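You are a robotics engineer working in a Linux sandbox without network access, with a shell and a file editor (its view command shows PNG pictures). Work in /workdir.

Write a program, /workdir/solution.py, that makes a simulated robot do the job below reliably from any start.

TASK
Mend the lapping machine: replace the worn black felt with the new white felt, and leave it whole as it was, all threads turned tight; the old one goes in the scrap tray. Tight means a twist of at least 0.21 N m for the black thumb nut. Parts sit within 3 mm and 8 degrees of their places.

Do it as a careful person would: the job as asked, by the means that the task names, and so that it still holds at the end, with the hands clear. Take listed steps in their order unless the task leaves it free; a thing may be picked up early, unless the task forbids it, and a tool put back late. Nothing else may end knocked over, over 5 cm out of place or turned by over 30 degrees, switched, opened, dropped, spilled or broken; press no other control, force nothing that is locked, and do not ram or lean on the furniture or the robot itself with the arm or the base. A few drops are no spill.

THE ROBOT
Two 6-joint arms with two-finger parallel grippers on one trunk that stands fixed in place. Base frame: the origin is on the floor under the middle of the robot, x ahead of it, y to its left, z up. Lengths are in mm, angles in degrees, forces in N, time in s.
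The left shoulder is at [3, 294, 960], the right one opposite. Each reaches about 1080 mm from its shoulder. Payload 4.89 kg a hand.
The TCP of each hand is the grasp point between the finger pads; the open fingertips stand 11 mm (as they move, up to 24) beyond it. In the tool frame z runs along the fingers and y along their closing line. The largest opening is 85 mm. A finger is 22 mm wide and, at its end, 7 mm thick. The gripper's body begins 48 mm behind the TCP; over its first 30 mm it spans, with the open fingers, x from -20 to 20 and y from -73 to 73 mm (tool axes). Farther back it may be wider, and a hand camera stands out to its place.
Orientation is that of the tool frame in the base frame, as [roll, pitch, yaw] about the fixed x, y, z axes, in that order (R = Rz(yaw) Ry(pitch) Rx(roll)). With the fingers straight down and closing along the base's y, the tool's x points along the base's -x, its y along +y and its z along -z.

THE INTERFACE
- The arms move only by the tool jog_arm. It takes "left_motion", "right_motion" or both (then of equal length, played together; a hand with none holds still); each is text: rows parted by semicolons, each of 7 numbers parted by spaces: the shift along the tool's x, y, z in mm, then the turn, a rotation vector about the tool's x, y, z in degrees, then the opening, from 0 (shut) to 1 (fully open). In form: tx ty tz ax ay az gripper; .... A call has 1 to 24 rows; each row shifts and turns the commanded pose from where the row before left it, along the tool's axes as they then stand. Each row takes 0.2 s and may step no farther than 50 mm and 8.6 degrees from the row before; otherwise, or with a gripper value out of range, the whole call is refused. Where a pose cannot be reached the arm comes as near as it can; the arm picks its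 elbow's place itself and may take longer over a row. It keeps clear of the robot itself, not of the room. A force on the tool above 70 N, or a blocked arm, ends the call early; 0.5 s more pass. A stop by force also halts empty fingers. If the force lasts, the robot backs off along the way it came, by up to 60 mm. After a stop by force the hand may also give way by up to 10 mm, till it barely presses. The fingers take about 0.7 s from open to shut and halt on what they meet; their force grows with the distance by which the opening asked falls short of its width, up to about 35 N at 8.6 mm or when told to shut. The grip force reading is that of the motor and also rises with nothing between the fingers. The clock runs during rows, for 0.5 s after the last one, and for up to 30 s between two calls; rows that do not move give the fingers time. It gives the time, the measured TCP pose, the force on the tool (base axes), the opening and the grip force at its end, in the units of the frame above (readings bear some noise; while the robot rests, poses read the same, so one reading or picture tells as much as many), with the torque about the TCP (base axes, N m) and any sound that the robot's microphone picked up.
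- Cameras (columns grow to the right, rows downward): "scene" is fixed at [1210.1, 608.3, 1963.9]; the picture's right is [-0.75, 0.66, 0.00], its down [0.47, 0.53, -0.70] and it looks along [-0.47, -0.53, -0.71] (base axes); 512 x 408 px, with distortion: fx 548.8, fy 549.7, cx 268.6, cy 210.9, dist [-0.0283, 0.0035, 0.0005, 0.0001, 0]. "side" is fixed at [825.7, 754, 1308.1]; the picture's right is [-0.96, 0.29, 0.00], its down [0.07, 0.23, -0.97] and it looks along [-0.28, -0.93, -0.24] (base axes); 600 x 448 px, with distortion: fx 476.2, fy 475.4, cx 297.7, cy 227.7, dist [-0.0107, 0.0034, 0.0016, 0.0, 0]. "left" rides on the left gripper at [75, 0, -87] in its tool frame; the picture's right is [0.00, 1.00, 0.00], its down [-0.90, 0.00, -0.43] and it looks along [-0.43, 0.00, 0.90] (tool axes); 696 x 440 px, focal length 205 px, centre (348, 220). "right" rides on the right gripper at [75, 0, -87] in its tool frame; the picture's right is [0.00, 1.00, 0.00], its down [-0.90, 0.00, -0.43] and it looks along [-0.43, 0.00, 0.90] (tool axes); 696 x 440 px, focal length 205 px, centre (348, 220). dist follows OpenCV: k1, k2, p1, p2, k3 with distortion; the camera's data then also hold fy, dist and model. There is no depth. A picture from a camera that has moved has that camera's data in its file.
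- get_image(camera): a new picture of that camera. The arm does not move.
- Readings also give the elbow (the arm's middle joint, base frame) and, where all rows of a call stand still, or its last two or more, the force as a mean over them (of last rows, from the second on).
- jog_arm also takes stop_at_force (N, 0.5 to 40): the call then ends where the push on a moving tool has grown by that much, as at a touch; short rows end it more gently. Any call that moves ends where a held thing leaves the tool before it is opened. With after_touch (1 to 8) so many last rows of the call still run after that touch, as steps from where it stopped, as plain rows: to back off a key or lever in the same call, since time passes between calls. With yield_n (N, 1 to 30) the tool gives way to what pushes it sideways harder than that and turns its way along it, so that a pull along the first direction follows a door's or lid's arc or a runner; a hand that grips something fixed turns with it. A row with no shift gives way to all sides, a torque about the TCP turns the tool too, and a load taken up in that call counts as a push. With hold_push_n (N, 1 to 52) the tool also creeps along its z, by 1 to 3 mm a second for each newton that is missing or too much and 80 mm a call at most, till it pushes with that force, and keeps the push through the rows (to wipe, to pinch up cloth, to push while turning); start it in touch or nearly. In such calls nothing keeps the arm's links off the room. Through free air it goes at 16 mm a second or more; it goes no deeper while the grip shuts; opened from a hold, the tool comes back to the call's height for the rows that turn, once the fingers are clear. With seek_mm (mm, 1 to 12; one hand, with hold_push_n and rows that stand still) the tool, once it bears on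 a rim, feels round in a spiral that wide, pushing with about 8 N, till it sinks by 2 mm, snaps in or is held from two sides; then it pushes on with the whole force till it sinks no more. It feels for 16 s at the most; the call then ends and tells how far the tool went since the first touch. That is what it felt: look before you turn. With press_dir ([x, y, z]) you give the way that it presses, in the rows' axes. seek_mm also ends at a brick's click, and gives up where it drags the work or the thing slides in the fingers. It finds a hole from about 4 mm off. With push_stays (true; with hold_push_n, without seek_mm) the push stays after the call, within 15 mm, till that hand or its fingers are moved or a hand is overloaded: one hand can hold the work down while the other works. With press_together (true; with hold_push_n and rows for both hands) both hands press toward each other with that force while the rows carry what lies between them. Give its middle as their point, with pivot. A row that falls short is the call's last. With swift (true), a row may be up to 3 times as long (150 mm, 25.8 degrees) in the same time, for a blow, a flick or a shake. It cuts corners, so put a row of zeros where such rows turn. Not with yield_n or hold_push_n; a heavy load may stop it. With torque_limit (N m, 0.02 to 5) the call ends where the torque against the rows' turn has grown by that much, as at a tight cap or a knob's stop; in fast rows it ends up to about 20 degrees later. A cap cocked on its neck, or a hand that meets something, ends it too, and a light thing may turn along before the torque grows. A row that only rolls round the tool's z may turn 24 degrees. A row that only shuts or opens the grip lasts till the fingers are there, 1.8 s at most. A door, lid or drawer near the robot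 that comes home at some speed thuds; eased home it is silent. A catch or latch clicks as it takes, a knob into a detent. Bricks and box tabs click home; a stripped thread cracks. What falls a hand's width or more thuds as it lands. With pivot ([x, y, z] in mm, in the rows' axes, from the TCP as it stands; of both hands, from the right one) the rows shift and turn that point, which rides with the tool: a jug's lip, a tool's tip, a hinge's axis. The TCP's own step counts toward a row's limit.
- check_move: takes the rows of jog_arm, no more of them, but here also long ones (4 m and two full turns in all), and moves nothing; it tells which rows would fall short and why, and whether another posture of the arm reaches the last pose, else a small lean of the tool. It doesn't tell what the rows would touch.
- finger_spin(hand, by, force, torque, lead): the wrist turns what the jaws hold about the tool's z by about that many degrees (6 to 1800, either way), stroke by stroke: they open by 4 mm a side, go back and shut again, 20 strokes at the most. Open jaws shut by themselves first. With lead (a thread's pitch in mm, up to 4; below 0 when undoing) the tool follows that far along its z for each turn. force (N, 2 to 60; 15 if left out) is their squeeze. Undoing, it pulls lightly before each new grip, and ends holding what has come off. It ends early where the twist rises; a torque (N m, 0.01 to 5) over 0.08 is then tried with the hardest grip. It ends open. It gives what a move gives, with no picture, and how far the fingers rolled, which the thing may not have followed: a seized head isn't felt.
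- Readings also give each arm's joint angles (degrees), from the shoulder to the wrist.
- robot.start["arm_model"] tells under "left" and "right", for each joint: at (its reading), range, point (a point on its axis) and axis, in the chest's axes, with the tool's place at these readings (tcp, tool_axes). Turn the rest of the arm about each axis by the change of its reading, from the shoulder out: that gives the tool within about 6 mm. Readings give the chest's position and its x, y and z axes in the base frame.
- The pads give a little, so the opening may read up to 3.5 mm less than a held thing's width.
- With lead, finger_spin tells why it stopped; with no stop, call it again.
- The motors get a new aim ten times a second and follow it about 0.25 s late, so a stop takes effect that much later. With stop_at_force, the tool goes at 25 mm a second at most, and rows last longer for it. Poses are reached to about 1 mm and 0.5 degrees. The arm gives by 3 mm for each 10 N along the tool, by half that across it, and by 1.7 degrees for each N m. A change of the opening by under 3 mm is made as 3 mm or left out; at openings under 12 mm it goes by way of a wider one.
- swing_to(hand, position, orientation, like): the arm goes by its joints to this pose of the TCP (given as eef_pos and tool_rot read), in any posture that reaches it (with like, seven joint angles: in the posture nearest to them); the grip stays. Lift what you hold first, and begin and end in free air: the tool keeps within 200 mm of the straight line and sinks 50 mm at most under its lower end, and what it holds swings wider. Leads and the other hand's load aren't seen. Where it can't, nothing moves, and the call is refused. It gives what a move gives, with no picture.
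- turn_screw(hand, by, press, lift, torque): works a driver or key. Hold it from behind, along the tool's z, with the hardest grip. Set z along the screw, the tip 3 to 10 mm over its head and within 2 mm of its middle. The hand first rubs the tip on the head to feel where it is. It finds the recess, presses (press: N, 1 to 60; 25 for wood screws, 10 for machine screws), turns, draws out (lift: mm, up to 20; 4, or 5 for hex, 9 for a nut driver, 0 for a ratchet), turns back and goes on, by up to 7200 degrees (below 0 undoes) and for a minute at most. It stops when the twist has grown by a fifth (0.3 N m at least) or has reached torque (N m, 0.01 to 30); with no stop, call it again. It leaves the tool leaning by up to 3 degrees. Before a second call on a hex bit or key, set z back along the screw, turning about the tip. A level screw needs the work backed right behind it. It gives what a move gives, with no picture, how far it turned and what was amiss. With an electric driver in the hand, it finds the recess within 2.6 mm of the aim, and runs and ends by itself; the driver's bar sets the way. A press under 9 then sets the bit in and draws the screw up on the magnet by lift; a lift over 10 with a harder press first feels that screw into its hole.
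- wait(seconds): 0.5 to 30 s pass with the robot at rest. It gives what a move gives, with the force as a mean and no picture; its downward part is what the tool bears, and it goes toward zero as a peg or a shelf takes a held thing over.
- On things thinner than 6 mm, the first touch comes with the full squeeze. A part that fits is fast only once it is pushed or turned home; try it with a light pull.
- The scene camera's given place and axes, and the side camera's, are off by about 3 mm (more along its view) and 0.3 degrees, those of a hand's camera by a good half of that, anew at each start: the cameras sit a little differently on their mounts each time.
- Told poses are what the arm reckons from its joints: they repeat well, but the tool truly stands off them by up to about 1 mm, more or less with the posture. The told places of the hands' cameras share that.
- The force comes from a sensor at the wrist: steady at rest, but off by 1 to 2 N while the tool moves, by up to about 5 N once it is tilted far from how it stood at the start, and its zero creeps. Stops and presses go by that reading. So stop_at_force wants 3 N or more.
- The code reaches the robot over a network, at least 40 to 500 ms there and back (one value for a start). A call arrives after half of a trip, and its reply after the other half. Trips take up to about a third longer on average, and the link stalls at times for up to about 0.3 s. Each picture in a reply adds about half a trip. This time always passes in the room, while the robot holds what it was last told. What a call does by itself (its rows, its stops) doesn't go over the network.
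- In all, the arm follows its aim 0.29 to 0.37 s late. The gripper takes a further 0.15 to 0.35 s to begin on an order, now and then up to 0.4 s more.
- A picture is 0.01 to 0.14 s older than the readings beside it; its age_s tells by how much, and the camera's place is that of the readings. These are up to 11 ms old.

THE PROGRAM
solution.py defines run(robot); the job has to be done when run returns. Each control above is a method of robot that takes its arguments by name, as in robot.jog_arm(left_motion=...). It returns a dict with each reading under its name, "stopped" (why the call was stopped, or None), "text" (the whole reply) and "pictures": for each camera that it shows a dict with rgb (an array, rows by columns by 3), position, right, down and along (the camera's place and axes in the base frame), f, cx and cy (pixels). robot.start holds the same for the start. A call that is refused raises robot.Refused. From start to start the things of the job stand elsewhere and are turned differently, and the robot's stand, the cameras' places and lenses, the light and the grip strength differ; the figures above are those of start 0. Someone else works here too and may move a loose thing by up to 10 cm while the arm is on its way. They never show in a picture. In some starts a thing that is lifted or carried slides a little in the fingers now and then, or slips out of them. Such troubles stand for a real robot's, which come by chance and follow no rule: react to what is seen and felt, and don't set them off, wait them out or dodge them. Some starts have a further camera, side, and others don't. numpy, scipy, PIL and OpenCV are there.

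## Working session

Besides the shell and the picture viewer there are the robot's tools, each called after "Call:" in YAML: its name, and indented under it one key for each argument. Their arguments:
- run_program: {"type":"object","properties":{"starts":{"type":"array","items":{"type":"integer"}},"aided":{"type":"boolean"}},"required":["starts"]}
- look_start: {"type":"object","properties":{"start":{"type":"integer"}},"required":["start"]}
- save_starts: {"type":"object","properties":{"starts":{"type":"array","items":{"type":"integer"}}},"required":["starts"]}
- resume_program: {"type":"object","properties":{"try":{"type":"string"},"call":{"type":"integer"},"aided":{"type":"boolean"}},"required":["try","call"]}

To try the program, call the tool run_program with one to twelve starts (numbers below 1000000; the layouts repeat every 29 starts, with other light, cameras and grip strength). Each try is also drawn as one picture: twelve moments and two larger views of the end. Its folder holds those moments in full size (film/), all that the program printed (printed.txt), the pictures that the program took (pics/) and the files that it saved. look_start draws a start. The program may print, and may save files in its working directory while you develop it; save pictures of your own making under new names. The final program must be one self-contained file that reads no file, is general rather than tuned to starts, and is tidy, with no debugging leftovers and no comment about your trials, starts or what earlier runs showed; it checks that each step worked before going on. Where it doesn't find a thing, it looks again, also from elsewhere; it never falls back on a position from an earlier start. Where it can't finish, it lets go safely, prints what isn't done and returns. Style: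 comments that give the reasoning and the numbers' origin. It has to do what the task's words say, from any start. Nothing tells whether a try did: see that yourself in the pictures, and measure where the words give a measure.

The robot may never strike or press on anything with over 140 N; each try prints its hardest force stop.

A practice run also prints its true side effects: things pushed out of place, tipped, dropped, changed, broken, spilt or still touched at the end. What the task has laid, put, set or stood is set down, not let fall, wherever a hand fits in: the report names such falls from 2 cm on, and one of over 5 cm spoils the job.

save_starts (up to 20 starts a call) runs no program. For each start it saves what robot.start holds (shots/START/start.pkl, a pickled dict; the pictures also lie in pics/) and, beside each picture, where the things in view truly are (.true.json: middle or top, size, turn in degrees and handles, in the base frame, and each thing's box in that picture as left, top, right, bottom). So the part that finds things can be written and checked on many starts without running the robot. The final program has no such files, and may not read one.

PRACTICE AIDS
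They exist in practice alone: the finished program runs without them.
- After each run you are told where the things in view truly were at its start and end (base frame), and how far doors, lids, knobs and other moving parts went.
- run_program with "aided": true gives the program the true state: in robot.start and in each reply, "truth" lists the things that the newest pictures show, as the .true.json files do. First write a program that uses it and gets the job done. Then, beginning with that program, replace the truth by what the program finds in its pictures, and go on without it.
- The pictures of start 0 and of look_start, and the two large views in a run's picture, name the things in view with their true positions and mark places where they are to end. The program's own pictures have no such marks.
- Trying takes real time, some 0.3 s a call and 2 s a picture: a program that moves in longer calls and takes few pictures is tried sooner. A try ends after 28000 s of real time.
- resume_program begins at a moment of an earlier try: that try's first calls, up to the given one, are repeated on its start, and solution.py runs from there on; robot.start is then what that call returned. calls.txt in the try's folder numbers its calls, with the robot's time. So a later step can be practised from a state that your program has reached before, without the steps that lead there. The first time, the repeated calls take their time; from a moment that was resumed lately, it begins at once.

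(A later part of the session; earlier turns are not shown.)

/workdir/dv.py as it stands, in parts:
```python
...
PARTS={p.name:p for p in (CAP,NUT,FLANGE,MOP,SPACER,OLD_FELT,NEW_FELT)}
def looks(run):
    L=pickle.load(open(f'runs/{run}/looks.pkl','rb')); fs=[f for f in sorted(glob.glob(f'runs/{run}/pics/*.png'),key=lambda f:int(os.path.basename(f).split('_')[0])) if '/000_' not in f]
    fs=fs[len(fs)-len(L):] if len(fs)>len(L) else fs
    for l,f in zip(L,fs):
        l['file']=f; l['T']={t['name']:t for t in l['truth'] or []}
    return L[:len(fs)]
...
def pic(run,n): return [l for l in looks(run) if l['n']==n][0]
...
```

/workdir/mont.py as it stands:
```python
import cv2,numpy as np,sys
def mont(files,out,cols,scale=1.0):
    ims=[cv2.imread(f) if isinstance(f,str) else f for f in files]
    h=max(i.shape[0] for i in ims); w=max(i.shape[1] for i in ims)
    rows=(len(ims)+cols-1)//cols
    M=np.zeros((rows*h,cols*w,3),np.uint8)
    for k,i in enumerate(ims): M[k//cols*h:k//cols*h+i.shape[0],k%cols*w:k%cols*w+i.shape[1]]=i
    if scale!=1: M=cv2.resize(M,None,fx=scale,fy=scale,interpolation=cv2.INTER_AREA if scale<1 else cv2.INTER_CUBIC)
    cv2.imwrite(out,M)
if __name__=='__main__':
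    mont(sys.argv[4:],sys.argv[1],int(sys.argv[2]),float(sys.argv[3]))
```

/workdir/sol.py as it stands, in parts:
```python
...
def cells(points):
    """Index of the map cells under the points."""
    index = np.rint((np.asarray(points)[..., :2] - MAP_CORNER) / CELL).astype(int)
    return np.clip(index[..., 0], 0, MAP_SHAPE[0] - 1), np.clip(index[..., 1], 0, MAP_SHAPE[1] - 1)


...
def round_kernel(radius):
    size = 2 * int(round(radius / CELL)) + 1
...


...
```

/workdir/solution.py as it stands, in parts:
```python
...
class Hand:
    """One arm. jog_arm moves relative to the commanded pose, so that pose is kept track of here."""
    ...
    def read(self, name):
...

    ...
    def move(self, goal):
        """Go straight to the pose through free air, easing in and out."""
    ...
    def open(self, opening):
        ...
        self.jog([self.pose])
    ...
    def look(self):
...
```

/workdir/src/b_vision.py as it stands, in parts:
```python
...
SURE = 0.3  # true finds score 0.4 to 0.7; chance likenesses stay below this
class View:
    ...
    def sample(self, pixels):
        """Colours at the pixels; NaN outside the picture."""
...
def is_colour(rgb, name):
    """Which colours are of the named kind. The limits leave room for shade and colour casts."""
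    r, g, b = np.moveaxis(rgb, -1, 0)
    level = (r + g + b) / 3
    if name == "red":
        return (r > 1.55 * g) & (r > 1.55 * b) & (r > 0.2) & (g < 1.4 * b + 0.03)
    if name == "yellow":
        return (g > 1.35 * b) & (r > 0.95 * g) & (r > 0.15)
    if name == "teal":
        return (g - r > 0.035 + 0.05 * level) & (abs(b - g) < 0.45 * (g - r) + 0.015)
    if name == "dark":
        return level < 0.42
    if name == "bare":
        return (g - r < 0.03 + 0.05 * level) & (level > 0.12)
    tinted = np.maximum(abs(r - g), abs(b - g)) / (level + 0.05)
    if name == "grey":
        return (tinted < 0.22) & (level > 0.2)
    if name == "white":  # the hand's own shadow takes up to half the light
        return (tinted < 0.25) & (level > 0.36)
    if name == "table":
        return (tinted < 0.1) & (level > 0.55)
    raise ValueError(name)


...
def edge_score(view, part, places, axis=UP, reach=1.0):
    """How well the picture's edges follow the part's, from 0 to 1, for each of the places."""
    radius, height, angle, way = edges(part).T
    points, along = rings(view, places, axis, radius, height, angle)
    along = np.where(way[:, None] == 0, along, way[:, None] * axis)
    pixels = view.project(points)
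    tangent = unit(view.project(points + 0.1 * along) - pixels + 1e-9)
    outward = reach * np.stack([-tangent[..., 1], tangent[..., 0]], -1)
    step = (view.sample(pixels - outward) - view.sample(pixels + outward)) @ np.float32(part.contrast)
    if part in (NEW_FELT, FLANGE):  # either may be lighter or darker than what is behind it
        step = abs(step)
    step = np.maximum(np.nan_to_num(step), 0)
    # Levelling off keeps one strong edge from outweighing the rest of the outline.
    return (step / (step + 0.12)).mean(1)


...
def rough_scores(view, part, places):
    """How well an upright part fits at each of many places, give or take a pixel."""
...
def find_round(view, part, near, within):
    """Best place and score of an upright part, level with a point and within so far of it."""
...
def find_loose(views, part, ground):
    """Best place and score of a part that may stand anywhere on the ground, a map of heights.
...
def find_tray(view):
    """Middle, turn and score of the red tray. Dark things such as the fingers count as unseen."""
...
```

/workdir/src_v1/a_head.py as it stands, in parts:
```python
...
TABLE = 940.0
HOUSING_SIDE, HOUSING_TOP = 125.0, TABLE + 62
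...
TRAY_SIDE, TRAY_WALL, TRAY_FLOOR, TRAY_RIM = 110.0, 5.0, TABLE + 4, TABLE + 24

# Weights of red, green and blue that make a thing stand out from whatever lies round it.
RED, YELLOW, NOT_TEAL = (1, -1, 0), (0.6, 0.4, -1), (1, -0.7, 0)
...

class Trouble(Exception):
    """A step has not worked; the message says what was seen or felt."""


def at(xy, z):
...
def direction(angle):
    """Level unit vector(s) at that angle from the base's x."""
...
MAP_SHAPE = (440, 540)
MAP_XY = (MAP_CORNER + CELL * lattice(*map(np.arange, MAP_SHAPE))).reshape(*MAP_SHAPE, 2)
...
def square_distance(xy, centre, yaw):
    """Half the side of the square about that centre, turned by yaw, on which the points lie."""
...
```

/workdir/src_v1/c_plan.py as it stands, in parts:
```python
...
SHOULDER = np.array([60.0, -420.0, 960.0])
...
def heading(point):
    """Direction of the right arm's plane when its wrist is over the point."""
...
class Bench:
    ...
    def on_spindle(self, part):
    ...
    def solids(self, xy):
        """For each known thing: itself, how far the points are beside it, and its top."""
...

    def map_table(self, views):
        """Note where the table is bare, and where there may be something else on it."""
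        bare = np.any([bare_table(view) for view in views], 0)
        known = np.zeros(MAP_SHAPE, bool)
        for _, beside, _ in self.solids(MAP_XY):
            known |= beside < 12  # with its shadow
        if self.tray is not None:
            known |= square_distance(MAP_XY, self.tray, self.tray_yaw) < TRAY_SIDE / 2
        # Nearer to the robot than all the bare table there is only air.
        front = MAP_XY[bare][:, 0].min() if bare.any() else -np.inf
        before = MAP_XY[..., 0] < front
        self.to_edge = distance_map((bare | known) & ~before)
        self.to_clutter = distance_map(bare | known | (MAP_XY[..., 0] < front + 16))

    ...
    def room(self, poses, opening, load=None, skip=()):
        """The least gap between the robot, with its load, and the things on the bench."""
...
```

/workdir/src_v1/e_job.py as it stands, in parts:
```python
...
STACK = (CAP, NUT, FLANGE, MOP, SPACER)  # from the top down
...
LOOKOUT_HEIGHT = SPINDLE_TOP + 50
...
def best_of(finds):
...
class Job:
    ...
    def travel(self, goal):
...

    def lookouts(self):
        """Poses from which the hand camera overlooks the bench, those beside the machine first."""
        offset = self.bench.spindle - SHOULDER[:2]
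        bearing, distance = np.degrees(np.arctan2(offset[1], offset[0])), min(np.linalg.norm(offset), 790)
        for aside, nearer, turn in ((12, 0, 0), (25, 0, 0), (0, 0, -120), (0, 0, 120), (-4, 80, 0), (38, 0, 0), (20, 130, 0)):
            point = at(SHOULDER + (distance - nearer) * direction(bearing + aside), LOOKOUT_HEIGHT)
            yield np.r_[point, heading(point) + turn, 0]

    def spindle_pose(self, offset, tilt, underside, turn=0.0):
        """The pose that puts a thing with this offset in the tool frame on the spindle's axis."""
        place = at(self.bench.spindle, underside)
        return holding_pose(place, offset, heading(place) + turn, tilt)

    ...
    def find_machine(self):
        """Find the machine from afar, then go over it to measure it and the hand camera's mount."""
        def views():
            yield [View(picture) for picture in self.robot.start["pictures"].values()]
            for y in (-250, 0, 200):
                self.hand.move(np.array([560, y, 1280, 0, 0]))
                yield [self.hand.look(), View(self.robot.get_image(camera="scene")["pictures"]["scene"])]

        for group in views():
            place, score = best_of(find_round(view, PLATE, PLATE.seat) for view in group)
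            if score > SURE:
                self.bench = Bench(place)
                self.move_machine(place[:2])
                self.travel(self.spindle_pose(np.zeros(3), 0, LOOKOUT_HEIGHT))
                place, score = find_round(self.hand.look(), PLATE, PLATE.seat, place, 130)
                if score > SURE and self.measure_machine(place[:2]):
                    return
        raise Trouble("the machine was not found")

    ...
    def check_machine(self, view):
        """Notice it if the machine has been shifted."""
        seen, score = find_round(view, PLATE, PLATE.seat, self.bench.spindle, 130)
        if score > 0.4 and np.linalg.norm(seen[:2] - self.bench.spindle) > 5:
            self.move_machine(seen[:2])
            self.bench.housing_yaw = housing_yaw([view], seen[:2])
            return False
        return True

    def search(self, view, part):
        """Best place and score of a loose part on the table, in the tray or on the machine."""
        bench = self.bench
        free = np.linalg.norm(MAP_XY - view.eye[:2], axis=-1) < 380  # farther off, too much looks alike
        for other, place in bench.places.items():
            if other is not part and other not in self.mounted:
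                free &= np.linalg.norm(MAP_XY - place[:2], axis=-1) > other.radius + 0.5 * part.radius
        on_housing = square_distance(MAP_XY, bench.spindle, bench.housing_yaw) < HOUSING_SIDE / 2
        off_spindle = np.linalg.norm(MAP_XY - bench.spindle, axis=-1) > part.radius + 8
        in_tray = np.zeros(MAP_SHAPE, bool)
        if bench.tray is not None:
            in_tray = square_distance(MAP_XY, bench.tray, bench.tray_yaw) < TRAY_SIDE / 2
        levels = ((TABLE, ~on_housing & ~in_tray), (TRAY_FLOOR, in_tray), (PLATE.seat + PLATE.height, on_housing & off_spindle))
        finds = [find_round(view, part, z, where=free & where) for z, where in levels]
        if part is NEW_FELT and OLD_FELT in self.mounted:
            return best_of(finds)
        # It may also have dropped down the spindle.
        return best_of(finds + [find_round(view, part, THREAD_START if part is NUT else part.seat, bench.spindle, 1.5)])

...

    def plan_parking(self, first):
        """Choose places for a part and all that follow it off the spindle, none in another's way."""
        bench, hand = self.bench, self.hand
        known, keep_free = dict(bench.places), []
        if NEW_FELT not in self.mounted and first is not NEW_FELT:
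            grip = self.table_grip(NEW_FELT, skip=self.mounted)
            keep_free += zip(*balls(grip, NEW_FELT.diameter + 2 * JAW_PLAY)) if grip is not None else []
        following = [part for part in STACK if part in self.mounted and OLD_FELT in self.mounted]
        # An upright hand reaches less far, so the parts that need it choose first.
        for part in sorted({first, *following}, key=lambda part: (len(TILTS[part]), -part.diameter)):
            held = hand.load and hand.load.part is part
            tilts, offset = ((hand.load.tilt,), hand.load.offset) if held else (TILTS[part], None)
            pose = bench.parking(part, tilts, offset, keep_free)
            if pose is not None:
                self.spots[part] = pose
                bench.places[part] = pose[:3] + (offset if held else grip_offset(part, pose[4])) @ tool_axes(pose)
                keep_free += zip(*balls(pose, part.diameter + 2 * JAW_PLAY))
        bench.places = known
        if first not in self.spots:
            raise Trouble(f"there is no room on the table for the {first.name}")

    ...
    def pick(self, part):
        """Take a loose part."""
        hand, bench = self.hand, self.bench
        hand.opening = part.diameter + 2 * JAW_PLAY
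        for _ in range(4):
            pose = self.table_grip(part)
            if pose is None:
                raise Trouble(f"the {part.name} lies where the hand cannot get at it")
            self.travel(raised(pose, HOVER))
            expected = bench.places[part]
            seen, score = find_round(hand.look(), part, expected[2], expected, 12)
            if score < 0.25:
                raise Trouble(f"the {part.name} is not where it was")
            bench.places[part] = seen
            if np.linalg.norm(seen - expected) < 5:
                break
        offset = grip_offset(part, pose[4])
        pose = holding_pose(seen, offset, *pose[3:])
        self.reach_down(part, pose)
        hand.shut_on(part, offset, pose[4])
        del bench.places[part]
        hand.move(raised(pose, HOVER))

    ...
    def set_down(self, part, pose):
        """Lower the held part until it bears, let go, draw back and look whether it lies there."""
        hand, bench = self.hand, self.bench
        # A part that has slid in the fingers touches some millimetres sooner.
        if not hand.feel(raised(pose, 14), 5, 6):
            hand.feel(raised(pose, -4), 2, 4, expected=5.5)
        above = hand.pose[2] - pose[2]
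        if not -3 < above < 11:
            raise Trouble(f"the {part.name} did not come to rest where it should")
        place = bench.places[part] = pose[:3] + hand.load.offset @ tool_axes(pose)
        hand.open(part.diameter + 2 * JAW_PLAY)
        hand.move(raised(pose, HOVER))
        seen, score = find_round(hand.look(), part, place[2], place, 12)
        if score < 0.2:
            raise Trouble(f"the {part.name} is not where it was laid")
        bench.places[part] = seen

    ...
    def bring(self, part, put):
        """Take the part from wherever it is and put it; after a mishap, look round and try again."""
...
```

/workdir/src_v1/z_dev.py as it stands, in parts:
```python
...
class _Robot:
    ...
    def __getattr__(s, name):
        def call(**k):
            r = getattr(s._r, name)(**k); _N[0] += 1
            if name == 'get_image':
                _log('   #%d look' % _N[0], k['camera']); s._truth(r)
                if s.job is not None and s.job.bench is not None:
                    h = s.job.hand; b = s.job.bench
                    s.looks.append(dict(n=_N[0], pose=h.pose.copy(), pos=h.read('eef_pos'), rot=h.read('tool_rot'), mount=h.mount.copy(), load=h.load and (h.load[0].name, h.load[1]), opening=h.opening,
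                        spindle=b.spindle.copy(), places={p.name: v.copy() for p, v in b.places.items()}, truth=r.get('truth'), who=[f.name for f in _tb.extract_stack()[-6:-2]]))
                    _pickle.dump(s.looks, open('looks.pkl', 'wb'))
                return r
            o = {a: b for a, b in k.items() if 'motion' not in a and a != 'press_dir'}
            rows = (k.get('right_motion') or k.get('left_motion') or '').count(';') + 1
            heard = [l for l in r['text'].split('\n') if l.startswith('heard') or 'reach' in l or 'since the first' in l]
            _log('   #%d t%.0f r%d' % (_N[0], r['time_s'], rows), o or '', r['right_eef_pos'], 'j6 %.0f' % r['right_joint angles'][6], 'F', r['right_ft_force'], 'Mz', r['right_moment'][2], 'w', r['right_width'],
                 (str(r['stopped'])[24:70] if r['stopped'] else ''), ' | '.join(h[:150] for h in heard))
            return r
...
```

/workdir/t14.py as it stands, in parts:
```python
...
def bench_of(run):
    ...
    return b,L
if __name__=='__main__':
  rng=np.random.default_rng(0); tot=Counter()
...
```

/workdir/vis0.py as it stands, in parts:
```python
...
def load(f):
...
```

```bash
cd /workdir && python3 - <<'E'
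p='src/a_head.py'; s=open(p).read()
old=s[s.index('# Weights of red, green'):s.index('class Trouble')]
new='''# Weights of red, green and blue by which a thing may stand out from what lies round it.
RED, YELLOW, NOT_TEAL = (1, -1, 0), (0.6, 0.4, -1), (1, -0.7, 0)
DARK, LIGHT, NOT_RED = (-0.33, -0.33, -0.33), (0.33, 0.33, 0.33), (-0.8, 0, 0)


@dataclass(frozen=True)
class Part:
    name: str
    diameter: float
    height: float
    seat: float  # height of the underside when the part is in its place on the machine
    colour: str
    contrasts: tuple
    chamfer: float = 0.5  # by so much the outline lies below the top

    @property
    def radius(self):
        return self.diameter / 2


PLATE = Part("steel plate", 108.6, 2, HOUSING_TOP, "bare", (NOT_TEAL,), 0)
OLD_FELT = Part("worn black felt", 58, 14, TABLE + 82, "dark", (DARK, NOT_RED))
NEW_FELT = Part("white felt", 58, 14, TABLE + 82, "white", (LIGHT, DARK))
SPACER = Part("brass spacer", 24, 16, TABLE + 96, "yellow", (YELLOW, NOT_RED))
MOP = Part("yellow cotton mop", 58, 14, TABLE + 112, "yellow", (YELLOW,))
FLANGE = Part("clamp flange", 36, 10, TABLE + 126, "grey", (LIGHT, DARK))
NUT = Part("black thumb nut", 30, 15, TABLE + 136, "dark", (DARK, NOT_RED))
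CAP = Part("red spindle cap", 16, 17, TABLE + 156, "red", (RED,), 3.8)


'''
s=s.replace(old,new); open(p,'w').write(s)

p='src/b_vision.py'; s=open(p).read()
s=s.replace('''    step = (view.sample(pixels - outward) - view.sample(pixels + outward)) @ np.float32(part.contrast)
    if part in (NEW_FELT, FLANGE):  # either may be lighter or darker than what is behind it
        step = abs(step)
    step = np.maximum(np.nan_to_num(step), 0)
''','''    step = (view.sample(pixels - outward) - view.sample(pixels + outward)) @ np.float32(part.contrasts).T
    step = np.maximum(np.nan_to_num(step).max(-1), 0)
''')
s=s.replace('''        return level < 0.42
''','''        return (level < 0.35) & (np.ptp(rgb, axis=-1) < 0.12)
''')
open(p,'w').write(s)

p='src/e_job.py'; s=open(p).read()
s=s.replace('''            place, score = best_of(find_round(view, PLATE, PLATE.seat) for view in group)
''','''            place, score = best_of(find_round(view, PLATE, at(MAP_XY.mean((0, 1)), PLATE.seat), 480) for view in group)
''')
s=s.replace('find_round(self.hand.look(), PLATE, PLATE.seat, place, 130)','find_round(self.hand.look(), PLATE, place, 130)')
s=s.replace('find_round(view, PLATE, PLATE.seat, self.bench.spindle, 130)','find_round(view, PLATE, self.bench.on_spindle(PLATE), 130)')
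s=s.replace('find_round(hand.look(), part, expected[2], expected, 12)','find_round(hand.look(), part, expected, 12)')
s=s.replace('find_round(hand.look(), part, place[2], place, 12)','find_round(hand.look(), part, place, 12)')
old=s[s.index('    def lookouts(self):'):s.index('    def spindle_pose(')]
new='''    def lookouts(self, about):
        """Poses from which the hand camera overlooks the bench: first over a point, if one is given."""
        spindle = self.bench.spindle
        stands = [(about, 0, 0, turn) for turn in (0, -120, 120) if about is not None]
        stands += [(spindle, *stand) for stand in ((12, 0, 0), (25, 0, 0), (0, 0, -120), (0, 0, 120),
                                                   (-4, 80, 0), (38, 0, 0), (20, 130, 0))]
        for xy, aside, nearer, turn in stands:  # aside is an angle about the shoulder
            x, y = xy - SHOULDER[:2]
            out = (min(np.hypot(x, y), 790) - nearer) * direction(np.degrees(np.arctan2(y, x)) + aside)
            point = at(SHOULDER + out, LOOKOUT_HEIGHT)
            yield np.r_[point, heading(point) + turn, 0]

'''
s=s.replace(old,new)
old=s[s.index('    def search(self, view, part):'):s.index('    def plan_parking(')]
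new='''    def search(self, views, part, least):
        """Note where the part is, if it is seen with at least that score."""
        bench = self.bench
        place, score = find_loose(views, part, bench.ground(part))
        if score > least:
            bench.places[part] = place
        return score > least

    def survey(self, lost=None, about=None):
        """Look the bench over: find the tray and the loose parts, and map the bare table."""
        bench, views, tray = self.bench, [], (None, 0.0, 0.0)
        for pose in self.lookouts(about):
            self.travel(pose)
            view = self.hand.look()
            views.append(view)
            self.check_machine(view)
            tray = best_of([tray, find_tray(view)])
            if tray[-1] > 0.6:
                bench.tray, bench.tray_yaw = tray[:2]
            if len(views) > 1 and tray[-1] > 0.6 and (not lost or self.search(views, lost, SURE)):
                break
        bench.map_table(views + self.machine_views)
        self.spots = {}

'''
s=s.replace(old,new); open(p,'w').write(s)

p='src/c_plan.py'; s=open(p).read()
s=s.replace('''    def map_table(self, views):''','''    def ground(self, part):
        """Map of the height at which the loose part would stand; NaN where it has no room."""
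        ground = np.full(MAP_SHAPE, TABLE)
        ground[square_distance(MAP_XY, self.tray, self.tray_yaw) < TRAY_SIDE / 2] = TRAY_FLOOR
        ground[square_distance(MAP_XY, self.spindle, self.housing_yaw) < HOUSING_SIDE / 2] = HOUSING_TOP + 2
        for thing, beside, top in self.solids(MAP_XY):
            if thing is not part:
                ground[(beside < part.radius - 4) & (top > ground)] = np.nan
        return ground

    def map_table(self, views):''')
open(p,'w').write(s)
E
cat > exp_views.py <<'E'

def _work(self):
    hand = self.hand
    Hand(self.robot, "left").move(np.array([400, 480, 1280, 0, 0]))
    self.find_machine()
    self.survey(NEW_FELT)
    rnd = np.random.default_rng(int(self.bench.spindle[0] * 10))
    def overview(about, n=3):
        hand.opening = 85
        for k, pose in enumerate(self.lookouts(about)):
            if k == n: break
            self.travel(pose); hand.look()
    extra = rnd.choice(5, 2, replace=False)
    for k, part in enumerate(STACK):
        self.bring(part, self.park)
        if k in extra: overview(self.bench.spindle)
    self.bring(OLD_FELT, self.scrap)
    overview(self.bench.spindle, 5)
    for k in rnd.choice(5, 2, replace=False):
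        overview(self.bench.places[STACK[k]][:2] + 70 * direction(rnd.uniform(0, 360))[:2])
Job.work = _work
E
sed -i "s/who=\[f.name for f in _tb.extract_stack()\[-6:-2\]\]/who=[f.name for f in _tb.extract_stack()[-9:-2]]/" src/z_dev.py
sh build.sh dev; cat exp_views.py >> solution.py
```

```text
(no output)
```

Call:
run_program:
  starts: [30,31,32,33,34,35,38,39]
  aided: true

```text
start 30: the program ran to its end; ended at 425 s after 206 calls; force stops 0; side effects: none; picture: runs/018_start30/film.png
truly, at the start (base frame, mm): lapping machine middle [700.0, -189.0, 1022.0], turned -120.0 degrees; white felt middle [693.0, -40.0, 947.0], turned -99.0 degrees; brass spacer middle [700.0, -189.0, 1044.0], turned -120.0 degrees; yellow cotton mop middle [700.0, -189.0, 1059.0], turned -120.0 degrees; clamp flange middle [700.0, -189.0, 1071.0], turned -120.0 degrees; black thumb nut middle [700.0, -189.0, 1083.0], turned -120.0 degrees; red spindle cap middle [700.0, -189.0, 1104.0], turned -120.0 degrees; worn black felt middle [700.0, -189.0, 1029.0], turned -120.0 degrees; scrap tray top [655.0, 132.0, 944.0], turned -80.0 degrees; scrap tray middle [655.0, 132.0, 952.0], turned -80.0 degrees
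truly, at the end (base frame, mm): lapping machine middle [700.0, -189.0, 1022.0], turned -120.0 degrees; white felt middle [693.0, -40.0, 947.0], turned -99.0 degrees; brass spacer middle [610.0, -260.0, 948.0], turned -85.0 degrees; yellow cotton mop middle [610.0, -40.0, 947.0], turned -105.0 degrees; clamp flange middle [760.0, -71.0, 945.0], turned -111.0 degrees; black thumb nut middle [590.0, -120.0, 947.0], turned 168.0 degrees; red spindle cap middle [580.0, -210.0, 948.0], turned -119.0 degrees; worn black felt middle [657.0, 134.0, 951.0], turned -75.0 degrees; scrap tray top [655.0, 132.0, 944.0], turned -80.0 degrees; bench scale tare button middle [834.0, -40.0, 959.0], slid to -0.0 (shut 0.0, open 2.0); polishing cloth middle [908.0, -197.0, 941.0], its own corners [[808.0, -93.0, 941.0], [802.0, -291.0, 941.0], [1001.0, -297.0, 941.0], [1007.0, -100.0, 941.0]], 100% lying open; scrap tray middle [655.0, 132.0, 952.0], turned -80.0 degrees; bench scale middle [920.0, 15.0, 949.0], turned -90.0 degrees
truly, parts that move: bench scale tare button slides from 0 (shut) to 2 (open) mm: -0 at the start, -0 to -0 on the way, -0 at the end
calls 206

start 31: the program ran to its end; ended at 469 s after 207 calls; force stops 0; side effects: none; picture: runs/018_start31/film.png
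truly, at the start (base frame, mm): lapping machine middle [665.0, -58.0, 1022.0], turned -107.0 degrees; white felt middle [685.0, 72.0, 947.0], turned -98.0 degrees; brass spacer middle [665.0, -58.0, 1044.0], turned -107.0 degrees; yellow cotton mop middle [665.0, -58.0, 1059.0], turned -107.0 degrees; clamp flange middle [665.0, -58.0, 1071.0], turned -107.0 degrees; black thumb nut middle [665.0, -58.0, 1083.0], turned -107.0 degrees; red spindle cap middle [665.0, -58.0, 1104.0], turned -107.0 degrees; worn black felt middle [665.0, -58.0, 1029.0], turned -107.0 degrees; scrap tray top [725.0, 196.0, 944.0], turned -84.0 degrees; scrap tray middle [725.0, 196.0, 952.0], turned -84.0 degrees
truly, at the end (base frame, mm): lapping machine middle [665.0, -58.0, 1022.0], turned -107.0 degrees; white felt middle [685.0, 72.0, 947.0], turned -98.0 degrees; brass spacer middle [630.0, -170.0, 948.0], turned -86.0 degrees; yellow cotton mop middle [600.0, 100.0, 947.0], turned -94.0 degrees; clamp flange middle [570.0, 0.0, 945.0], turned -129.0 degrees; black thumb nut middle [770.0, 31.0, 947.0], turned 175.0 degrees; red spindle cap middle [581.0, -169.0, 948.0], turned -115.0 degrees; worn black felt middle [726.0, 194.0, 951.0], turned -152.0 degrees; scrap tray top [725.0, 196.0, 944.0], turned -84.0 degrees; scrap tray middle [725.0, 196.0, 952.0], turned -84.0 degrees; bench scale tare button middle [834.0, 60.0, 959.0], slid to -0.0 (shut 0.0, open 2.0); bench scale middle [920.0, 115.0, 949.0], turned -90.0 degrees; polishing cloth middle [908.0, -97.0, 941.0], its own corners [[808.0, 7.0, 941.0], [802.0, -191.0, 941.0], [1001.0, -197.0, 941.0], [1007.0, 0.0, 941.0]], 100% lying open; ink pad middle [885.0, 263.0, 948.0], turned -90.0 degrees
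truly, parts that move: bench scale tare button slides from 0 (shut) to 2 (open) mm: -0 at the start, -0 to -0 on the way, -0 at the end
calls 207

start 32: the program ran to its end; ended at 421 s after 205 calls; force stops 0; side effects: none; picture: runs/018_start32/film.png
truly, at the start (base frame, mm): lapping machine middle [832.0, -235.0, 1022.0], turned -72.0 degrees; white felt middle [806.0, -46.0, 947.0], turned -83.0 degrees; brass spacer middle [832.0, -235.0, 1044.0], turned -72.0 degrees; yellow cotton mop middle [832.0, -235.0, 1059.0], turned -72.0 degrees; clamp flange middle [832.0, -235.0, 1071.0], turned -72.0 degrees; black thumb nut middle [832.0, -235.0, 1083.0], turned -72.0 degrees; red spindle cap middle [832.0, -235.0, 1104.0], turned -72.0 degrees; worn black felt middle [832.0, -235.0, 1029.0], turned -72.0 degrees; scrap tray top [760.0, 87.0, 944.0], turned -92.0 degrees
truly, at the end (base frame, mm): lapping machine middle [832.0, -235.0, 1022.0], turned -72.0 degrees; white felt middle [806.0, -46.0, 947.0], turned -83.0 degrees; brass spacer middle [820.0, -121.0, 948.0], turned -124.0 degrees; yellow cotton mop middle [891.0, -80.0, 947.0], turned -53.0 degrees; clamp flange middle [760.0, -99.0, 945.0], turned -62.0 degrees; black thumb nut middle [721.0, -220.0, 947.0], turned -133.0 degrees; red spindle cap middle [731.0, -161.0, 948.0], turned -106.0 degrees; worn black felt middle [760.0, 87.0, 951.0], turned -29.0 degrees; scrap tray top [760.0, 87.0, 944.0], turned -92.0 degrees; scrap tray middle [760.0, 87.0, 952.0], turned -92.0 degrees; bench scale tare button middle [984.0, -40.0, 959.0], slid to -0.0 (shut 0.0, open 2.0); bench scale middle [1070.0, 15.0, 949.0], turned -90.0 degrees; polishing cloth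 middle [1057.0, -197.0, 941.0], its own corners [[958.0, -94.0, 941.0], [952.0, -291.0, 941.0], [1151.0, -297.0, 941.0], [1157.0, -100.0, 941.0]], 100% lying open; ink pad middle [1035.0, 163.0, 948.0], turned -90.0 degrees; tan leather gift tag middle [975.0, 265.0, 941.0], turned -90.0 degrees
truly, parts that move: bench scale tare button slides from 0 (shut) to 2 (open) mm: -0 at the start, -0 to -0 on the way, -0 at the end
calls 205

start 33: the program ran to its end; ended at 301 s after 138 calls; force stops 0; side effects: none; picture: runs/018_start33/film.png
truly, at the start (base frame, mm): lapping machine middle [715.0, -191.0, 1022.0], turned -95.0 degrees; white felt middle [745.0, 10.0, 947.0], turned -90.0 degrees; brass spacer middle [715.0, -191.0, 1044.0], turned -95.0 degrees; yellow cotton mop middle [715.0, -191.0, 1059.0], turned -95.0 degrees; clamp flange middle [715.0, -191.0, 1071.0], turned -95.0 degrees; black thumb nut middle [715.0, -191.0, 1083.0], turned -95.0 degrees; red spindle cap middle [715.0, -191.0, 1104.0], turned -95.0 degrees; worn black felt middle [715.0, -191.0, 1029.0], turned -95.0 degrees; scrap tray top [747.0, 147.0, 944.0], turned -164.0 degrees
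truly, at the end (base frame, mm): lapping machine middle [715.0, -191.0, 1022.0], turned -95.0 degrees; white felt middle [745.0, 10.0, 947.0], turned -90.0 degrees; brass spacer middle [715.0, -191.0, 1044.0], turned -95.0 degrees; yellow cotton mop middle [715.0, -191.0, 1059.0], turned -94.0 degrees; clamp flange middle [715.0, -191.0, 1071.0], turned -90.0 degrees; black thumb nut middle [710.0, -50.0, 947.0], turned -164.0 degrees; red spindle cap middle [848.0, -140.0, 948.0], turned -92.0 degrees; worn black felt middle [715.0, -191.0, 1029.0], turned -95.0 degrees; scrap tray top [747.0, 147.0, 944.0], turned -164.0 degrees; scrap tray middle [747.0, 147.0, 952.0], turned -164.0 degrees; bench scale tare button middle [934.0, 10.0, 959.0], slid to -0.0 (shut 0.0, open 2.0); ink pad middle [985.0, 213.0, 948.0], turned -90.0 degrees; bench scale middle [1020.0, 65.0, 949.0], turned -90.0 degrees; tan leather gift tag middle [925.0, 315.0, 941.0], turned -90.0 degrees; polishing cloth middle [1007.0, -147.0, 941.0], its own corners [[908.0, -44.0, 941.0], [902.0, -241.0, 941.0], [1101.0, -247.0, 941.0], [1107.0, -50.0, 941.0]], 100% lying open; pink leather gift tag middle [977.0, 315.0, 941.0], turned -90.0 degrees
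truly, parts that move: bench scale tare button slides from 0 (shut) to 2 (open) mm: -0 at the start, -0 to -0 on the way, -0 at the end
the clamp flange has slipped out of the fingers; looking again
the clamp flange is not where it was; looking again
the clamp flange is not where it was; looking again
the clamp flange is not where it was; looking again
the clamp flange is not where it was; looking again
Stopped: the clamp flange is not where it was
calls 138

start 34: the program ran to its end; ended at 432 s after 206 calls; force stops 0; side effects: none; picture: runs/018_start34/film.png
truly, at the start (base frame, mm): lapping machine middle [786.0, -173.0, 1022.0], turned -118.0 degrees; white felt middle [759.0, 14.0, 947.0], turned -99.0 degrees; brass spacer middle [786.0, -173.0, 1044.0], turned -118.0 degrees; yellow cotton mop middle [786.0, -173.0, 1059.0], turned -118.0 degrees; clamp flange middle [786.0, -173.0, 1071.0], turned -118.0 degrees; black thumb nut middle [786.0, -173.0, 1083.0], turned -118.0 degrees; red spindle cap middle [786.0, -173.0, 1104.0], turned -118.0 degrees; worn black felt middle [786.0, -173.0, 1029.0], turned -118.0 degrees; scrap tray top [806.0, 140.0, 944.0], turned -114.0 degrees
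truly, at the end (base frame, mm): lapping machine middle [786.0, -173.0, 1022.0], turned -118.0 degrees; white felt middle [759.0, 14.0, 947.0], turned -99.0 degrees; brass spacer middle [850.0, -90.0, 948.0], turned 127.0 degrees; yellow cotton mop middle [880.0, -40.0, 947.0], turned -110.0 degrees; clamp flange middle [810.0, -40.0, 945.0], turned -109.0 degrees; black thumb nut middle [720.0, -70.0, 947.0], turned 139.0 degrees; red spindle cap middle [721.0, 80.0, 948.0], turned -89.0 degrees; worn black felt middle [804.0, 139.0, 951.0], turned -108.0 degrees; scrap tray top [806.0, 140.0, 944.0], turned -114.0 degrees; bench scale tare button middle [984.0, 10.0, 959.0], slid to -0.0 (shut 0.0, open 2.0); scrap tray middle [806.0, 140.0, 952.0], turned -114.0 degrees; polishing cloth middle [1058.0, -147.0, 941.0], its own corners [[958.0, -43.0, 941.0], [952.0, -241.0, 941.0], [1151.0, -247.0, 941.0], [1157.0, -50.0, 941.0]], 100% lying open; bench scale middle [1070.0, 65.0, 949.0], turned -90.0 degrees; ink pad middle [1035.0, 213.0, 948.0], turned -90.0 degrees
truly, parts that move: bench scale tare button slides from 0 (shut) to 2 (open) mm: -0 at the start, -0 to -0 on the way, -0 at the end; top drawer slides from 0 (shut) to 475 (open) mm: 0 at the start, 0 to 0 on the way, 0 at the end
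calls 206

start 35: the program ran to its end; ended at 437 s after 206 calls; force stops 0; side effects: none; picture: runs/018_start35/film.png
truly, at the start (base frame, mm): lapping machine middle [812.0, -168.0, 1022.0], turned -65.0 degrees; white felt middle [724.0, 9.0, 947.0], turned -81.0 degrees; brass spacer middle [812.0, -168.0, 1044.0], turned -65.0 degrees; yellow cotton mop middle [812.0, -168.0, 1059.0], turned -65.0 degrees; clamp flange middle [812.0, -168.0, 1071.0], turned -65.0 degrees; black thumb nut middle [812.0, -168.0, 1083.0], turned -65.0 degrees; red spindle cap middle [812.0, -168.0, 1104.0], turned -65.0 degrees; worn black felt middle [812.0, -168.0, 1029.0], turned -65.0 degrees; scrap tray top [749.0, 157.0, 944.0], turned -84.0 degrees
truly, at the end (base frame, mm): lapping machine middle [812.0, -168.0, 1022.0], turned -65.0 degrees; white felt middle [724.0, 9.0, 947.0], turned -81.0 degrees; brass spacer middle [770.0, 50.0, 948.0], turned -49.0 degrees; yellow cotton mop middle [731.0, -79.0, 947.0], turned 23.0 degrees; clamp flange middle [700.0, -199.0, 945.0], turned -66.0 degrees; black thumb nut middle [681.0, -130.0, 947.0], turned -140.0 degrees; red spindle cap middle [780.0, -30.0, 948.0], turned -54.0 degrees; worn black felt middle [750.0, 156.0, 951.0], turned -22.0 degrees; scrap tray top [749.0, 157.0, 944.0], turned -84.0 degrees; bench scale tare button middle [934.0, 10.0, 959.0], slid to -0.0 (shut 0.0, open 2.0); polishing cloth middle [1007.0, -147.0, 941.0], its own corners [[908.0, -44.0, 941.0], [902.0, -241.0, 941.0], [1101.0, -247.0, 941.0], [1107.0, -50.0, 941.0]], 100% lying open; scrap tray middle [749.0, 157.0, 952.0], turned -84.0 degrees; bench scale middle [1020.0, 65.0, 949.0], turned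 -90.0 degrees
truly, parts that move: bench scale tare button slides from 0 (shut) to 2 (open) mm: -0 at the start, -0 to -0 on the way, -0 at the end
calls 206

start 38: the program ran to its end; ended at 433 s after 207 calls; force stops 0; side effects: none; picture: runs/018_start38/film.png
truly, at the start (base frame, mm): lapping machine middle [733.0, -224.0, 1022.0], turned -69.0 degrees; white felt middle [745.0, -40.0, 947.0], turned -90.0 degrees; brass spacer middle [733.0, -224.0, 1044.0], turned -69.0 degrees; yellow cotton mop middle [733.0, -224.0, 1059.0], turned -69.0 degrees; clamp flange middle [733.0, -224.0, 1071.0], turned -69.0 degrees; black thumb nut middle [733.0, -224.0, 1083.0], turned -69.0 degrees; red spindle cap middle [733.0, -224.0, 1104.0], turned -69.0 degrees; worn black felt middle [733.0, -224.0, 1029.0], turned -69.0 degrees; scrap tray top [831.0, -72.0, 944.0], turned -94.0 degrees
truly, at the end (base frame, mm): lapping machine middle [733.0, -224.0, 1022.0], turned -69.0 degrees; white felt middle [745.0, -40.0, 947.0], turned -90.0 degrees; brass spacer middle [671.0, -139.0, 948.0], turned -151.0 degrees; yellow cotton mop middle [699.0, 39.0, 947.0], turned -53.0 degrees; clamp flange middle [690.0, -80.0, 945.0], turned -57.0 degrees; black thumb nut middle [860.0, -190.0, 947.0], turned -168.0 degrees; red spindle cap middle [869.0, -250.0, 948.0], turned -73.0 degrees; worn black felt middle [831.0, -72.0, 951.0], turned -120.0 degrees; scrap tray top [831.0, -72.0, 944.0], turned -94.0 degrees; scrap tray middle [831.0, -72.0, 952.0], turned -94.0 degrees; bench scale tare button middle [934.0, -40.0, 959.0], slid to -0.0 (shut 0.0, open 2.0); polishing cloth middle [1008.0, -197.0, 941.0], its own corners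 [[908.0, -93.0, 941.0], [902.0, -291.0, 941.0], [1101.0, -297.0, 941.0], [1107.0, -100.0, 941.0]], 100% lying open; bench scale middle [1020.0, 15.0, 949.0], turned -90.0 degrees; ink pad middle [985.0, 163.0, 948.0], turned -90.0 degrees
truly, parts that move: bench scale tare button slides from 0 (shut) to 2 (open) mm: -0 at the start, -0 to -0 on the way, -0 at the end
calls 207

start 39: the program ran to its end; ended at 483 s after 207 calls; force stops 0; side effects: none; picture: runs/018_start39/film.png
truly, at the start (base frame, mm): lapping machine middle [797.0, -137.0, 1022.0], turned -107.0 degrees; white felt middle [852.0, -43.0, 947.0], turned -119.0 degrees; brass spacer middle [797.0, -137.0, 1044.0], turned -107.0 degrees; yellow cotton mop middle [797.0, -137.0, 1059.0], turned -107.0 degrees; clamp flange middle [797.0, -137.0, 1071.0], turned -107.0 degrees; black thumb nut middle [797.0, -137.0, 1083.0], turned -107.0 degrees; red spindle cap middle [797.0, -137.0, 1104.0], turned -107.0 degrees; worn black felt middle [797.0, -137.0, 1029.0], turned -107.0 degrees; scrap tray top [865.0, 91.0, 944.0], turned -60.0 degrees
truly, at the end (base frame, mm): lapping machine middle [797.0, -137.0, 1022.0], turned -107.0 degrees; white felt middle [852.0, -43.0, 947.0], turned -119.0 degrees; brass spacer middle [730.0, -220.0, 948.0], turned -53.0 degrees; yellow cotton mop middle [741.0, 99.0, 947.0], turned -90.0 degrees; clamp flange middle [791.0, 10.0, 945.0], turned -97.0 degrees; black thumb nut middle [720.0, -50.0, 947.0], turned 151.0 degrees; red spindle cap middle [741.0, 20.0, 948.0], turned -95.0 degrees; worn black felt middle [872.0, 94.0, 951.0], turned -125.0 degrees; scrap tray top [865.0, 91.0, 944.0], turned -60.0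 degrees; scrap tray middle [865.0, 91.0, 952.0], turned -60.0 degrees; bench scale tare button middle [984.0, 10.0, 959.0], slid to -0.0 (shut 0.0, open 2.0); ink pad middle [1035.0, 213.0, 948.0], turned -90.0 degrees; tan leather gift tag middle [975.0, 315.0, 941.0], turned -90.0 degrees
truly, parts that move: bench scale tare button slides from 0 (shut) to 2 (open) mm: -0 at the start, -0 to -0 on the way, -0 at the end
calls 207
```

```bash
cd /workdir && show(){ n=$(grep -n '^!!' runs/$1/log.txt | head -1 | cut -d: -f1); sed -n "$((n-$2)),$((n+$3))p" runs/$1/log.txt | grep -v -E "= route|check_machine|find_round plate" | cut -c1-170; }; show 018_start33 8 22
```

```text
   #106 t217 r12 {'stop_at_force': 5} [715.2, -191.2, 1090.4] j6 -0 F [-0.4, -0.4, -0.1] Mz 0.02 w 49.7  
   #107 t219 r1  [715.2, -191.2, 1090.5] j6 0 F [-0.2, -0.5, -0.2] Mz 0.02 w 35.3  
   #108 t221 r8 {'stop_at_force': 14} [715.0, -191.2, 1125.0] j6 0 F [0.2, -0.5, -0.6] Mz 0.02 w 35.3  
   #109 t223 r5 {'stop_at_force': 14} [715.0, -191.4, 1146.3] j6 0 F [0.2, -0.1, -0.7] Mz 0.02 w 0.0 hand): the held thing left the tool; the comma 
   #110 t225 r1  [714.9, -191.4, 1146.3] j6 0 F [0.3, -0.5, -0.6] Mz 0.0 w 50.4  
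!! take_off the clamp flange has slipped out of the fingers
> back_off
   #111 t226 r1 {'stop_at_force': 12} [714.9, -191.3, 1148.4] j6 0 F [0.3, 0.0, -1.0] Mz 0.0 w 50.4  
> survey flange
   #112 t228 r6  [652.7, -59.4, 1154.2] j6 0 F [0.1, -0.9, -0.6] Mz 0.02 w 50.4  
   #113 look right
  = find_tray -> ([748. 148.] 15.00 0.70) (1.1s)
   #114 t232 r6  [556.7, 63.7, 1153.8] j6 -0 F [-0.1, -0.2, -0.4] Mz 0.01 w 50.4  
   #115 look right
  = find_tray -> ([748. 150.] 15.00 0.86) (1.6s)
> search (. .) flange 0.30
  = search -> True (5.4s)
> pick flange
> table_grip flange
  = table_grip -> [720.    64.   964.3   80.83   0.  ] (0.0s)
```

```bash
cd /workdir && nproc && cat > t17.py <<'E'
from t14 import *
from multiprocessing import Pool
def smap(v,part,g):
    near=(np.linalg.norm(MAP_XY-v.eye[:2],axis=-1)<380)&np.isfinite(g); s=np.zeros(MAP_SHAPE,np.float32)
    s[near]=rough_scores(v,part,np.dstack([MAP_XY,g])[near]); return s
def groups(L):
    G=[];cur=[]
    for l in L:
        if 'overview' in l['who']:
            cur.append(l)
        elif cur: G.append(cur); cur=[]
    G.append(cur)
    return G[:-1]+[G[-1][:3],G[-1][5:8],G[-1][8:11]]
def one(d):
    run=d[5:]; b,L=bench_of(run); first=[]
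    for l in L[1:6]: first.append(view(l))
    out=[]
    for G in groups(L)[-3:]:
        vs=[view(l) for l in G]; T={}
        for l in L[:L.index(G[-1])+1] if False else [x for x in L if x['n']<=G[-1]['n']]: T.update({k:v for k,v in l['T'].items() if 'centre' in v})
        b.places={PARTS[k]:v for k,v in G[0]['places'].items()}
        for part in PARTS.values():
            tr=np.array(T[part.name]['centre']); g=b.ground(part)
            maps=[smap(v,part,g) for v in vs]
            ag=np.sort([cv2.dilate(m,round_kernel(2)) for m in maps],0)[-2]
            dec=cv2.dilate(np.max([smap(v,part,g) for v in first],0),round_kernel(4)) if part is not NEW_FELT else 0*ag
            dist=np.linalg.norm(MAP_XY-tr[:2],axis=-1); at_=dist<4; far=dist>12
            f=np.where(far,ag-dec,0); i=np.unravel_index(f.argmax(),f.shape)
            out.append((run,G[0]['n'],part.name,np.linalg.norm(tr[:2]-G[0]['pos'][:2]),ag[at_].max(),(ag-dec)[at_].max(),ag[far].max(),f.max(),MAP_XY[i],[m[at_].max() for m in maps]))
    return out
if __name__=='__main__':
    R=sum(Pool(4).map(one,[d for d in sorted(glob.glob('runs/018_start*')) if '33' not in d]),[])
    pickle.dump(R,open('v/R.pkl','wb'))
    np.set_printoptions(precision=2)
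    for p in PARTS:
        r=[x for x in R if x[2]==p]; n=[x for x in r if x[3]<160]
        print(p,len(r),len(n)); print('  true',np.sort([x[4] for x in n])[:8],'net',np.sort([x[5] for x in n])[:8]); print('  false raw',np.sort([x[6] for x in r])[-3:],'net',np.sort([x[7] for x in r])[-6:])
E
time python3 t17.py
```

```text
2
red spindle cap 21 16
  true [0.62 0.66 0.66 0.66 0.66 0.68 0.69 0.7 ] net [0.62 0.66 0.66 0.66 0.66 0.68 0.69 0.7 ]
  false raw [0.35 0.36 0.38] net [0.18 0.2  0.21 0.22 0.3  0.32]
black thumb nut 21 17
  true [0. 0. 0. 0. 0. 0. 0. 0.] net [0. 0. 0. 0. 0. 0. 0. 0.]
  false raw [0.43 0.44 0.44] net [0.24 0.26 0.26 0.34 0.34 0.37]
clamp flange 21 17
  true [0.32 0.41 0.51 0.52 0.54 0.56 0.56 0.58] net [0.2  0.28 0.4  0.45 0.45 0.46 0.47 0.49]
  false raw [0.54 0.54 0.56] net [0.27 0.27 0.28 0.29 0.3  0.31]
yellow cotton mop 21 12
  true [0.75 0.75 0.75 0.75 0.75 0.76 0.77 0.77] net [0.75 0.75 0.75 0.75 0.75 0.76 0.77 0.77]
  false raw [0.33 0.33 0.47] net [0.28 0.31 0.32 0.33 0.33 0.47]
brass spacer 21 14
  true [0.   0.45 0.6  0.61 0.62 0.63 0.63 0.65] net [0.   0.45 0.6  0.61 0.62 0.63 0.63 0.65]
  false raw [0.19 0.3  0.31] net [0.16 0.17 0.17 0.18 0.3  0.31]
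worn black felt 21 5
  true [0.   0.27 0.6  0.61 0.63] net [0.   0.27 0.51 0.6  0.61]
  false raw [0.41 0.43 0.44] net [0.21 0.21 0.22 0.24 0.28 0.41]
white felt 21 14
  true [0.61 0.62 0.63 0.64 0.64 0.65 0.65 0.65] net [0.61 0.62 0.63 0.64 0.64 0.65 0.65 0.65]
  false raw [0.38 0.39 0.4 ] net [0.36 0.37 0.37 0.38 0.39 0.4 ]
real	7m57.232s
user	13m54.657s
sys	1m26.869s
```

```bash
cd /workdir && cat > t18.py <<'E'
from dv import *
R=pickle.load(open('v/R.pkl','rb')); np.set_printoptions(precision=2)
for x in R:
    if (x[4]<0.5 and x[3]<160 and 'nut' not in x[2]) or x[7]>0.33 and 'white' not in x[2]: print(x[0][4:],x[1],x[2],'d%d true %.2f net %.2f falsenet %.2f'%(x[3],x[4],x[5],x[7]),x[8],np.array(x[9]))
for x in [x for x in R if 'nut' in x[2]][:6]: print(x)
for x in [x for x in R if 'white' in x[2]][:4]: print(x)
L=looks('018_start30'); print(L[-1]['T'].get('black thumb nut'), L[-1]['places'])
E
python3 t18.py | cut -c1-400
```

```text
start30 201 black thumb nut d73 true 0.00 net 0.00 falsenet 0.34 [ 356. -182.] [0. 0. 0.]
start31 184 clamp flange d111 true 0.32 net 0.20 falsenet 0.15 [736. -84.] [0.48 0.31 0.32]
start31 195 black thumb nut d271 true 0.44 net 0.35 falsenet 0.37 [ 354. -208.] [0.35 0.   0.45]
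start31 195 brass spacer d38 true 0.45 net 0.45 falsenet 0.13 [ 564. -234.] [0.61 0.45 0.  ]
start31 202 clamp flange d39 true 0.41 net 0.28 falsenet 0.20 [ 768. -122.] [0.41 0.48 0.21]
start32 200 worn black felt d154 true 0.27 net 0.27 falsenet 0.16 [766.  76.] [0.68 0.   0.  ]
start34 193 yellow cotton mop d255 true 0.70 net 0.70 falsenet 0.47 [868. -42.] [0.68 0.68 0.  ]
start38 184 brass spacer d105 true 0.00 net 0.00 falsenet 0.10 [ 900. -328.] [0.67 0.   0.  ]
start38 195 black thumb nut d42 true 0.82 net 0.82 falsenet 0.34 [930.  98.] [0.82 0.82 0.  ]
start38 195 worn black felt d132 true 0.00 net 0.00 falsenet 0.41 [938.  88.] [0.65 0.   0.  ]
start39 184 yellow cotton mop d241 true 0.65 net 0.65 falsenet 0.33 [736. 110.] [0.71 0.   0.59]
('018_start30', 183, 'black thumb nut', np.float64(129.28870793692695), np.float32(0.0), np.float32(0.0), np.float32(0.38458186), np.float32(0.09561739), array([ 374., -238.]), [np.float32(0.0), np.float32(0.0), np.float32(0.0)])
('018_start30', 194, 'black thumb nut', np.float64(71.22843533308871), np.float32(0.0), np.float32(0.0), np.float32(0.4376559), np.float32(0.25972447), array([ 364., -146.]), [np.float32(0.0), np.float32(0.0), np.float32(0.0)])
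('018_start30', 201, 'black thumb nut', np.float64(73.29570246610645), np.float32(0.0), np.float32(0.0), np.float32(0.4156876), np.float32(0.33602142), array([ 356., -182.]), [np.float32(0.0), np.float32(0.0), np.float32(0.0)])
('018_start31', 184, 'black thumb nut', np.float64(137.33957914599856), np.float32(0.71939707), np.float32(0.7169547), np.float32(0.4145958), np.float32(0.20290396), array([758.,  28.]), [np.float32(0.7071702), np.float32(0.75609434), np.float32(0.71939707)])
('018_start31', 195, 'black thumb nut', np.float64(271.03086540097235), np.float32(0.44329992), np.float32(0.349641), np.float32(0.38743585), np.float32(0.3726865), array([ 354., -208.]), [np.float32(0.349641), np.float32(0.0), np.float32(0.45064965)])
('018_start31', 202, 'black thumb nut', np.float64(175.10231294874438), np.float32(0.7036322), np.float32(0.7036322), np.float32(0.42070052), np.float32(0.22224623), array([760.,  24.]), [np.float32(0.7036322), np.float32(0.70399225), np.float32(0.6654721)])
('018_start30', 183, 'white felt', np.float64(149.0374785079243), np.float32(0.6567979), np.float32(0.6567979), np.float32(0.39603946), np.float32(0.39603946), array([704., -68.]), [np.float32(0.66182244), np.float32(0.5223085), np.float32(0.6567979)])
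('018_start30', 194, 'white felt', np.float64(80.8980222255155), np.float32(0.65226614), np.float32(0.65226614), np.float32(0.32365653), np.float32(0.32365653), array([714., -60.]), [np.float32(0.65226614), np.float32(0.652106), np.float32(0.6644482)])
('018_start30', 201, 'white felt', np.float64(143.59895542795567), np.float32(0.64778286), np.float32(0.64778286), np.float32(0.38991925), np.float32(0.38991925), array([708., -66.]), [np.float32(0.64778286), np.float32(0.6588389), np.float32(0.60680467)])
('018_start31', 184, 'white felt', np.float64(131.46923594514422), np.float32(0.61902934), np.float32(0.61902934), np.float32(0.3842726), np.float32(0.3842726), array([680.,  40.]), [np.float32(0.61902934), np.float32(0.65082055), np.float32(0.5940093)])
{'name': 'black thumb nut', 'centre': [590.0, -120.0, 947.0], 'size': [30.0, 30.0, 15.0], 'yaw': 168.0, 'tilt': 0, 'foot_top_z': [940.0, 955.0]} {'white felt': array([692., -38., 940.]), 'red spindle cap': array([ 580.2, -208.7,  940. ]), 'black thumb nut': array([ 590.6, -118.8,  940. ]), 'clamp flange': array([760.2, -69.8, 940. ]), 'yellow cotton mop': array([609.8, -38.7, 940. ]), 'brass space
```

```bash
cd /workdir && cat > t18.py <<'E'
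from t14 import *
R=pickle.load(open('v/R.pkl','rb')); np.set_printoptions(precision=2)
print([(x[0][9:],x[1],round(float(x[4]),2)) for x in R if 'nut' in x[2]])
b,L=bench_of('018_start30'); l=pic('018_start30',183); b.places={PARTS[k]:v for k,v in l['places'].items()}
g=b.ground(NUT); p=np.array([590,-120,940.]); print(g[cells(p)], [(getattr(t,'name',t),float(bs)) for t,bs,_ in b.solids(p[:2])])
v=view(l); print(find_round(v,NUT,p,6), rough_scores(v,NUT,p[None]))
print([ (x['n'],x['T'].get('black thumb nut',{}).get('centre')) for x in L if x['n']>170][:6])
E
python3 t18.py | cut -c1-600
```

```text
[('30', 183, 0.0), ('30', 194, 0.0), ('30', 201, 0.0), ('31', 184, 0.72), ('31', 195, 0.44), ('31', 202, 0.7), ('32', 182, 0.0), ('32', 193, 0.79), ('32', 200, 0.77), ('34', 182, 0.0), ('34', 193, 0.7), ('34', 201, 0.0), ('35', 182, 0.0), ('35', 193, 0.77), ('35', 201, 0.35), ('38', 184, 0.81), ('38', 195, 0.82), ('38', 202, 0.78), ('39', 184, 0.0), ('39', 195, 0.0), ('39', 202, 0.73)]
940.0 [('housing', 66.89978532503682), ('spindle', 124.45678617612216), ('tray', 183.68038953908345), ('white felt', 101.87398519186308), ('red spindle cap', 81.23973330305283), ('black thumb nut', -13.658359213500177), ('clamp flange', 159.4488095198161), ('yellow cotton mop', 54.676340742171575), ('brass spacer', 128.6011379754801), ('worn black felt', 235.86209619347198)]
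(array([ 590., -120.,  940.]), 0.0) [0.]
[(174, [590.0, -120.0, 947.0]), (179, [590.0, -120.0, 947.0]), (183, [590.0, -120.0, 947.0]), (185, [590.0, -120.0, 947.0]), (188, [590.0, -120.0, 947.0]), (190, [590.0, -120.0, 947.0])]
```

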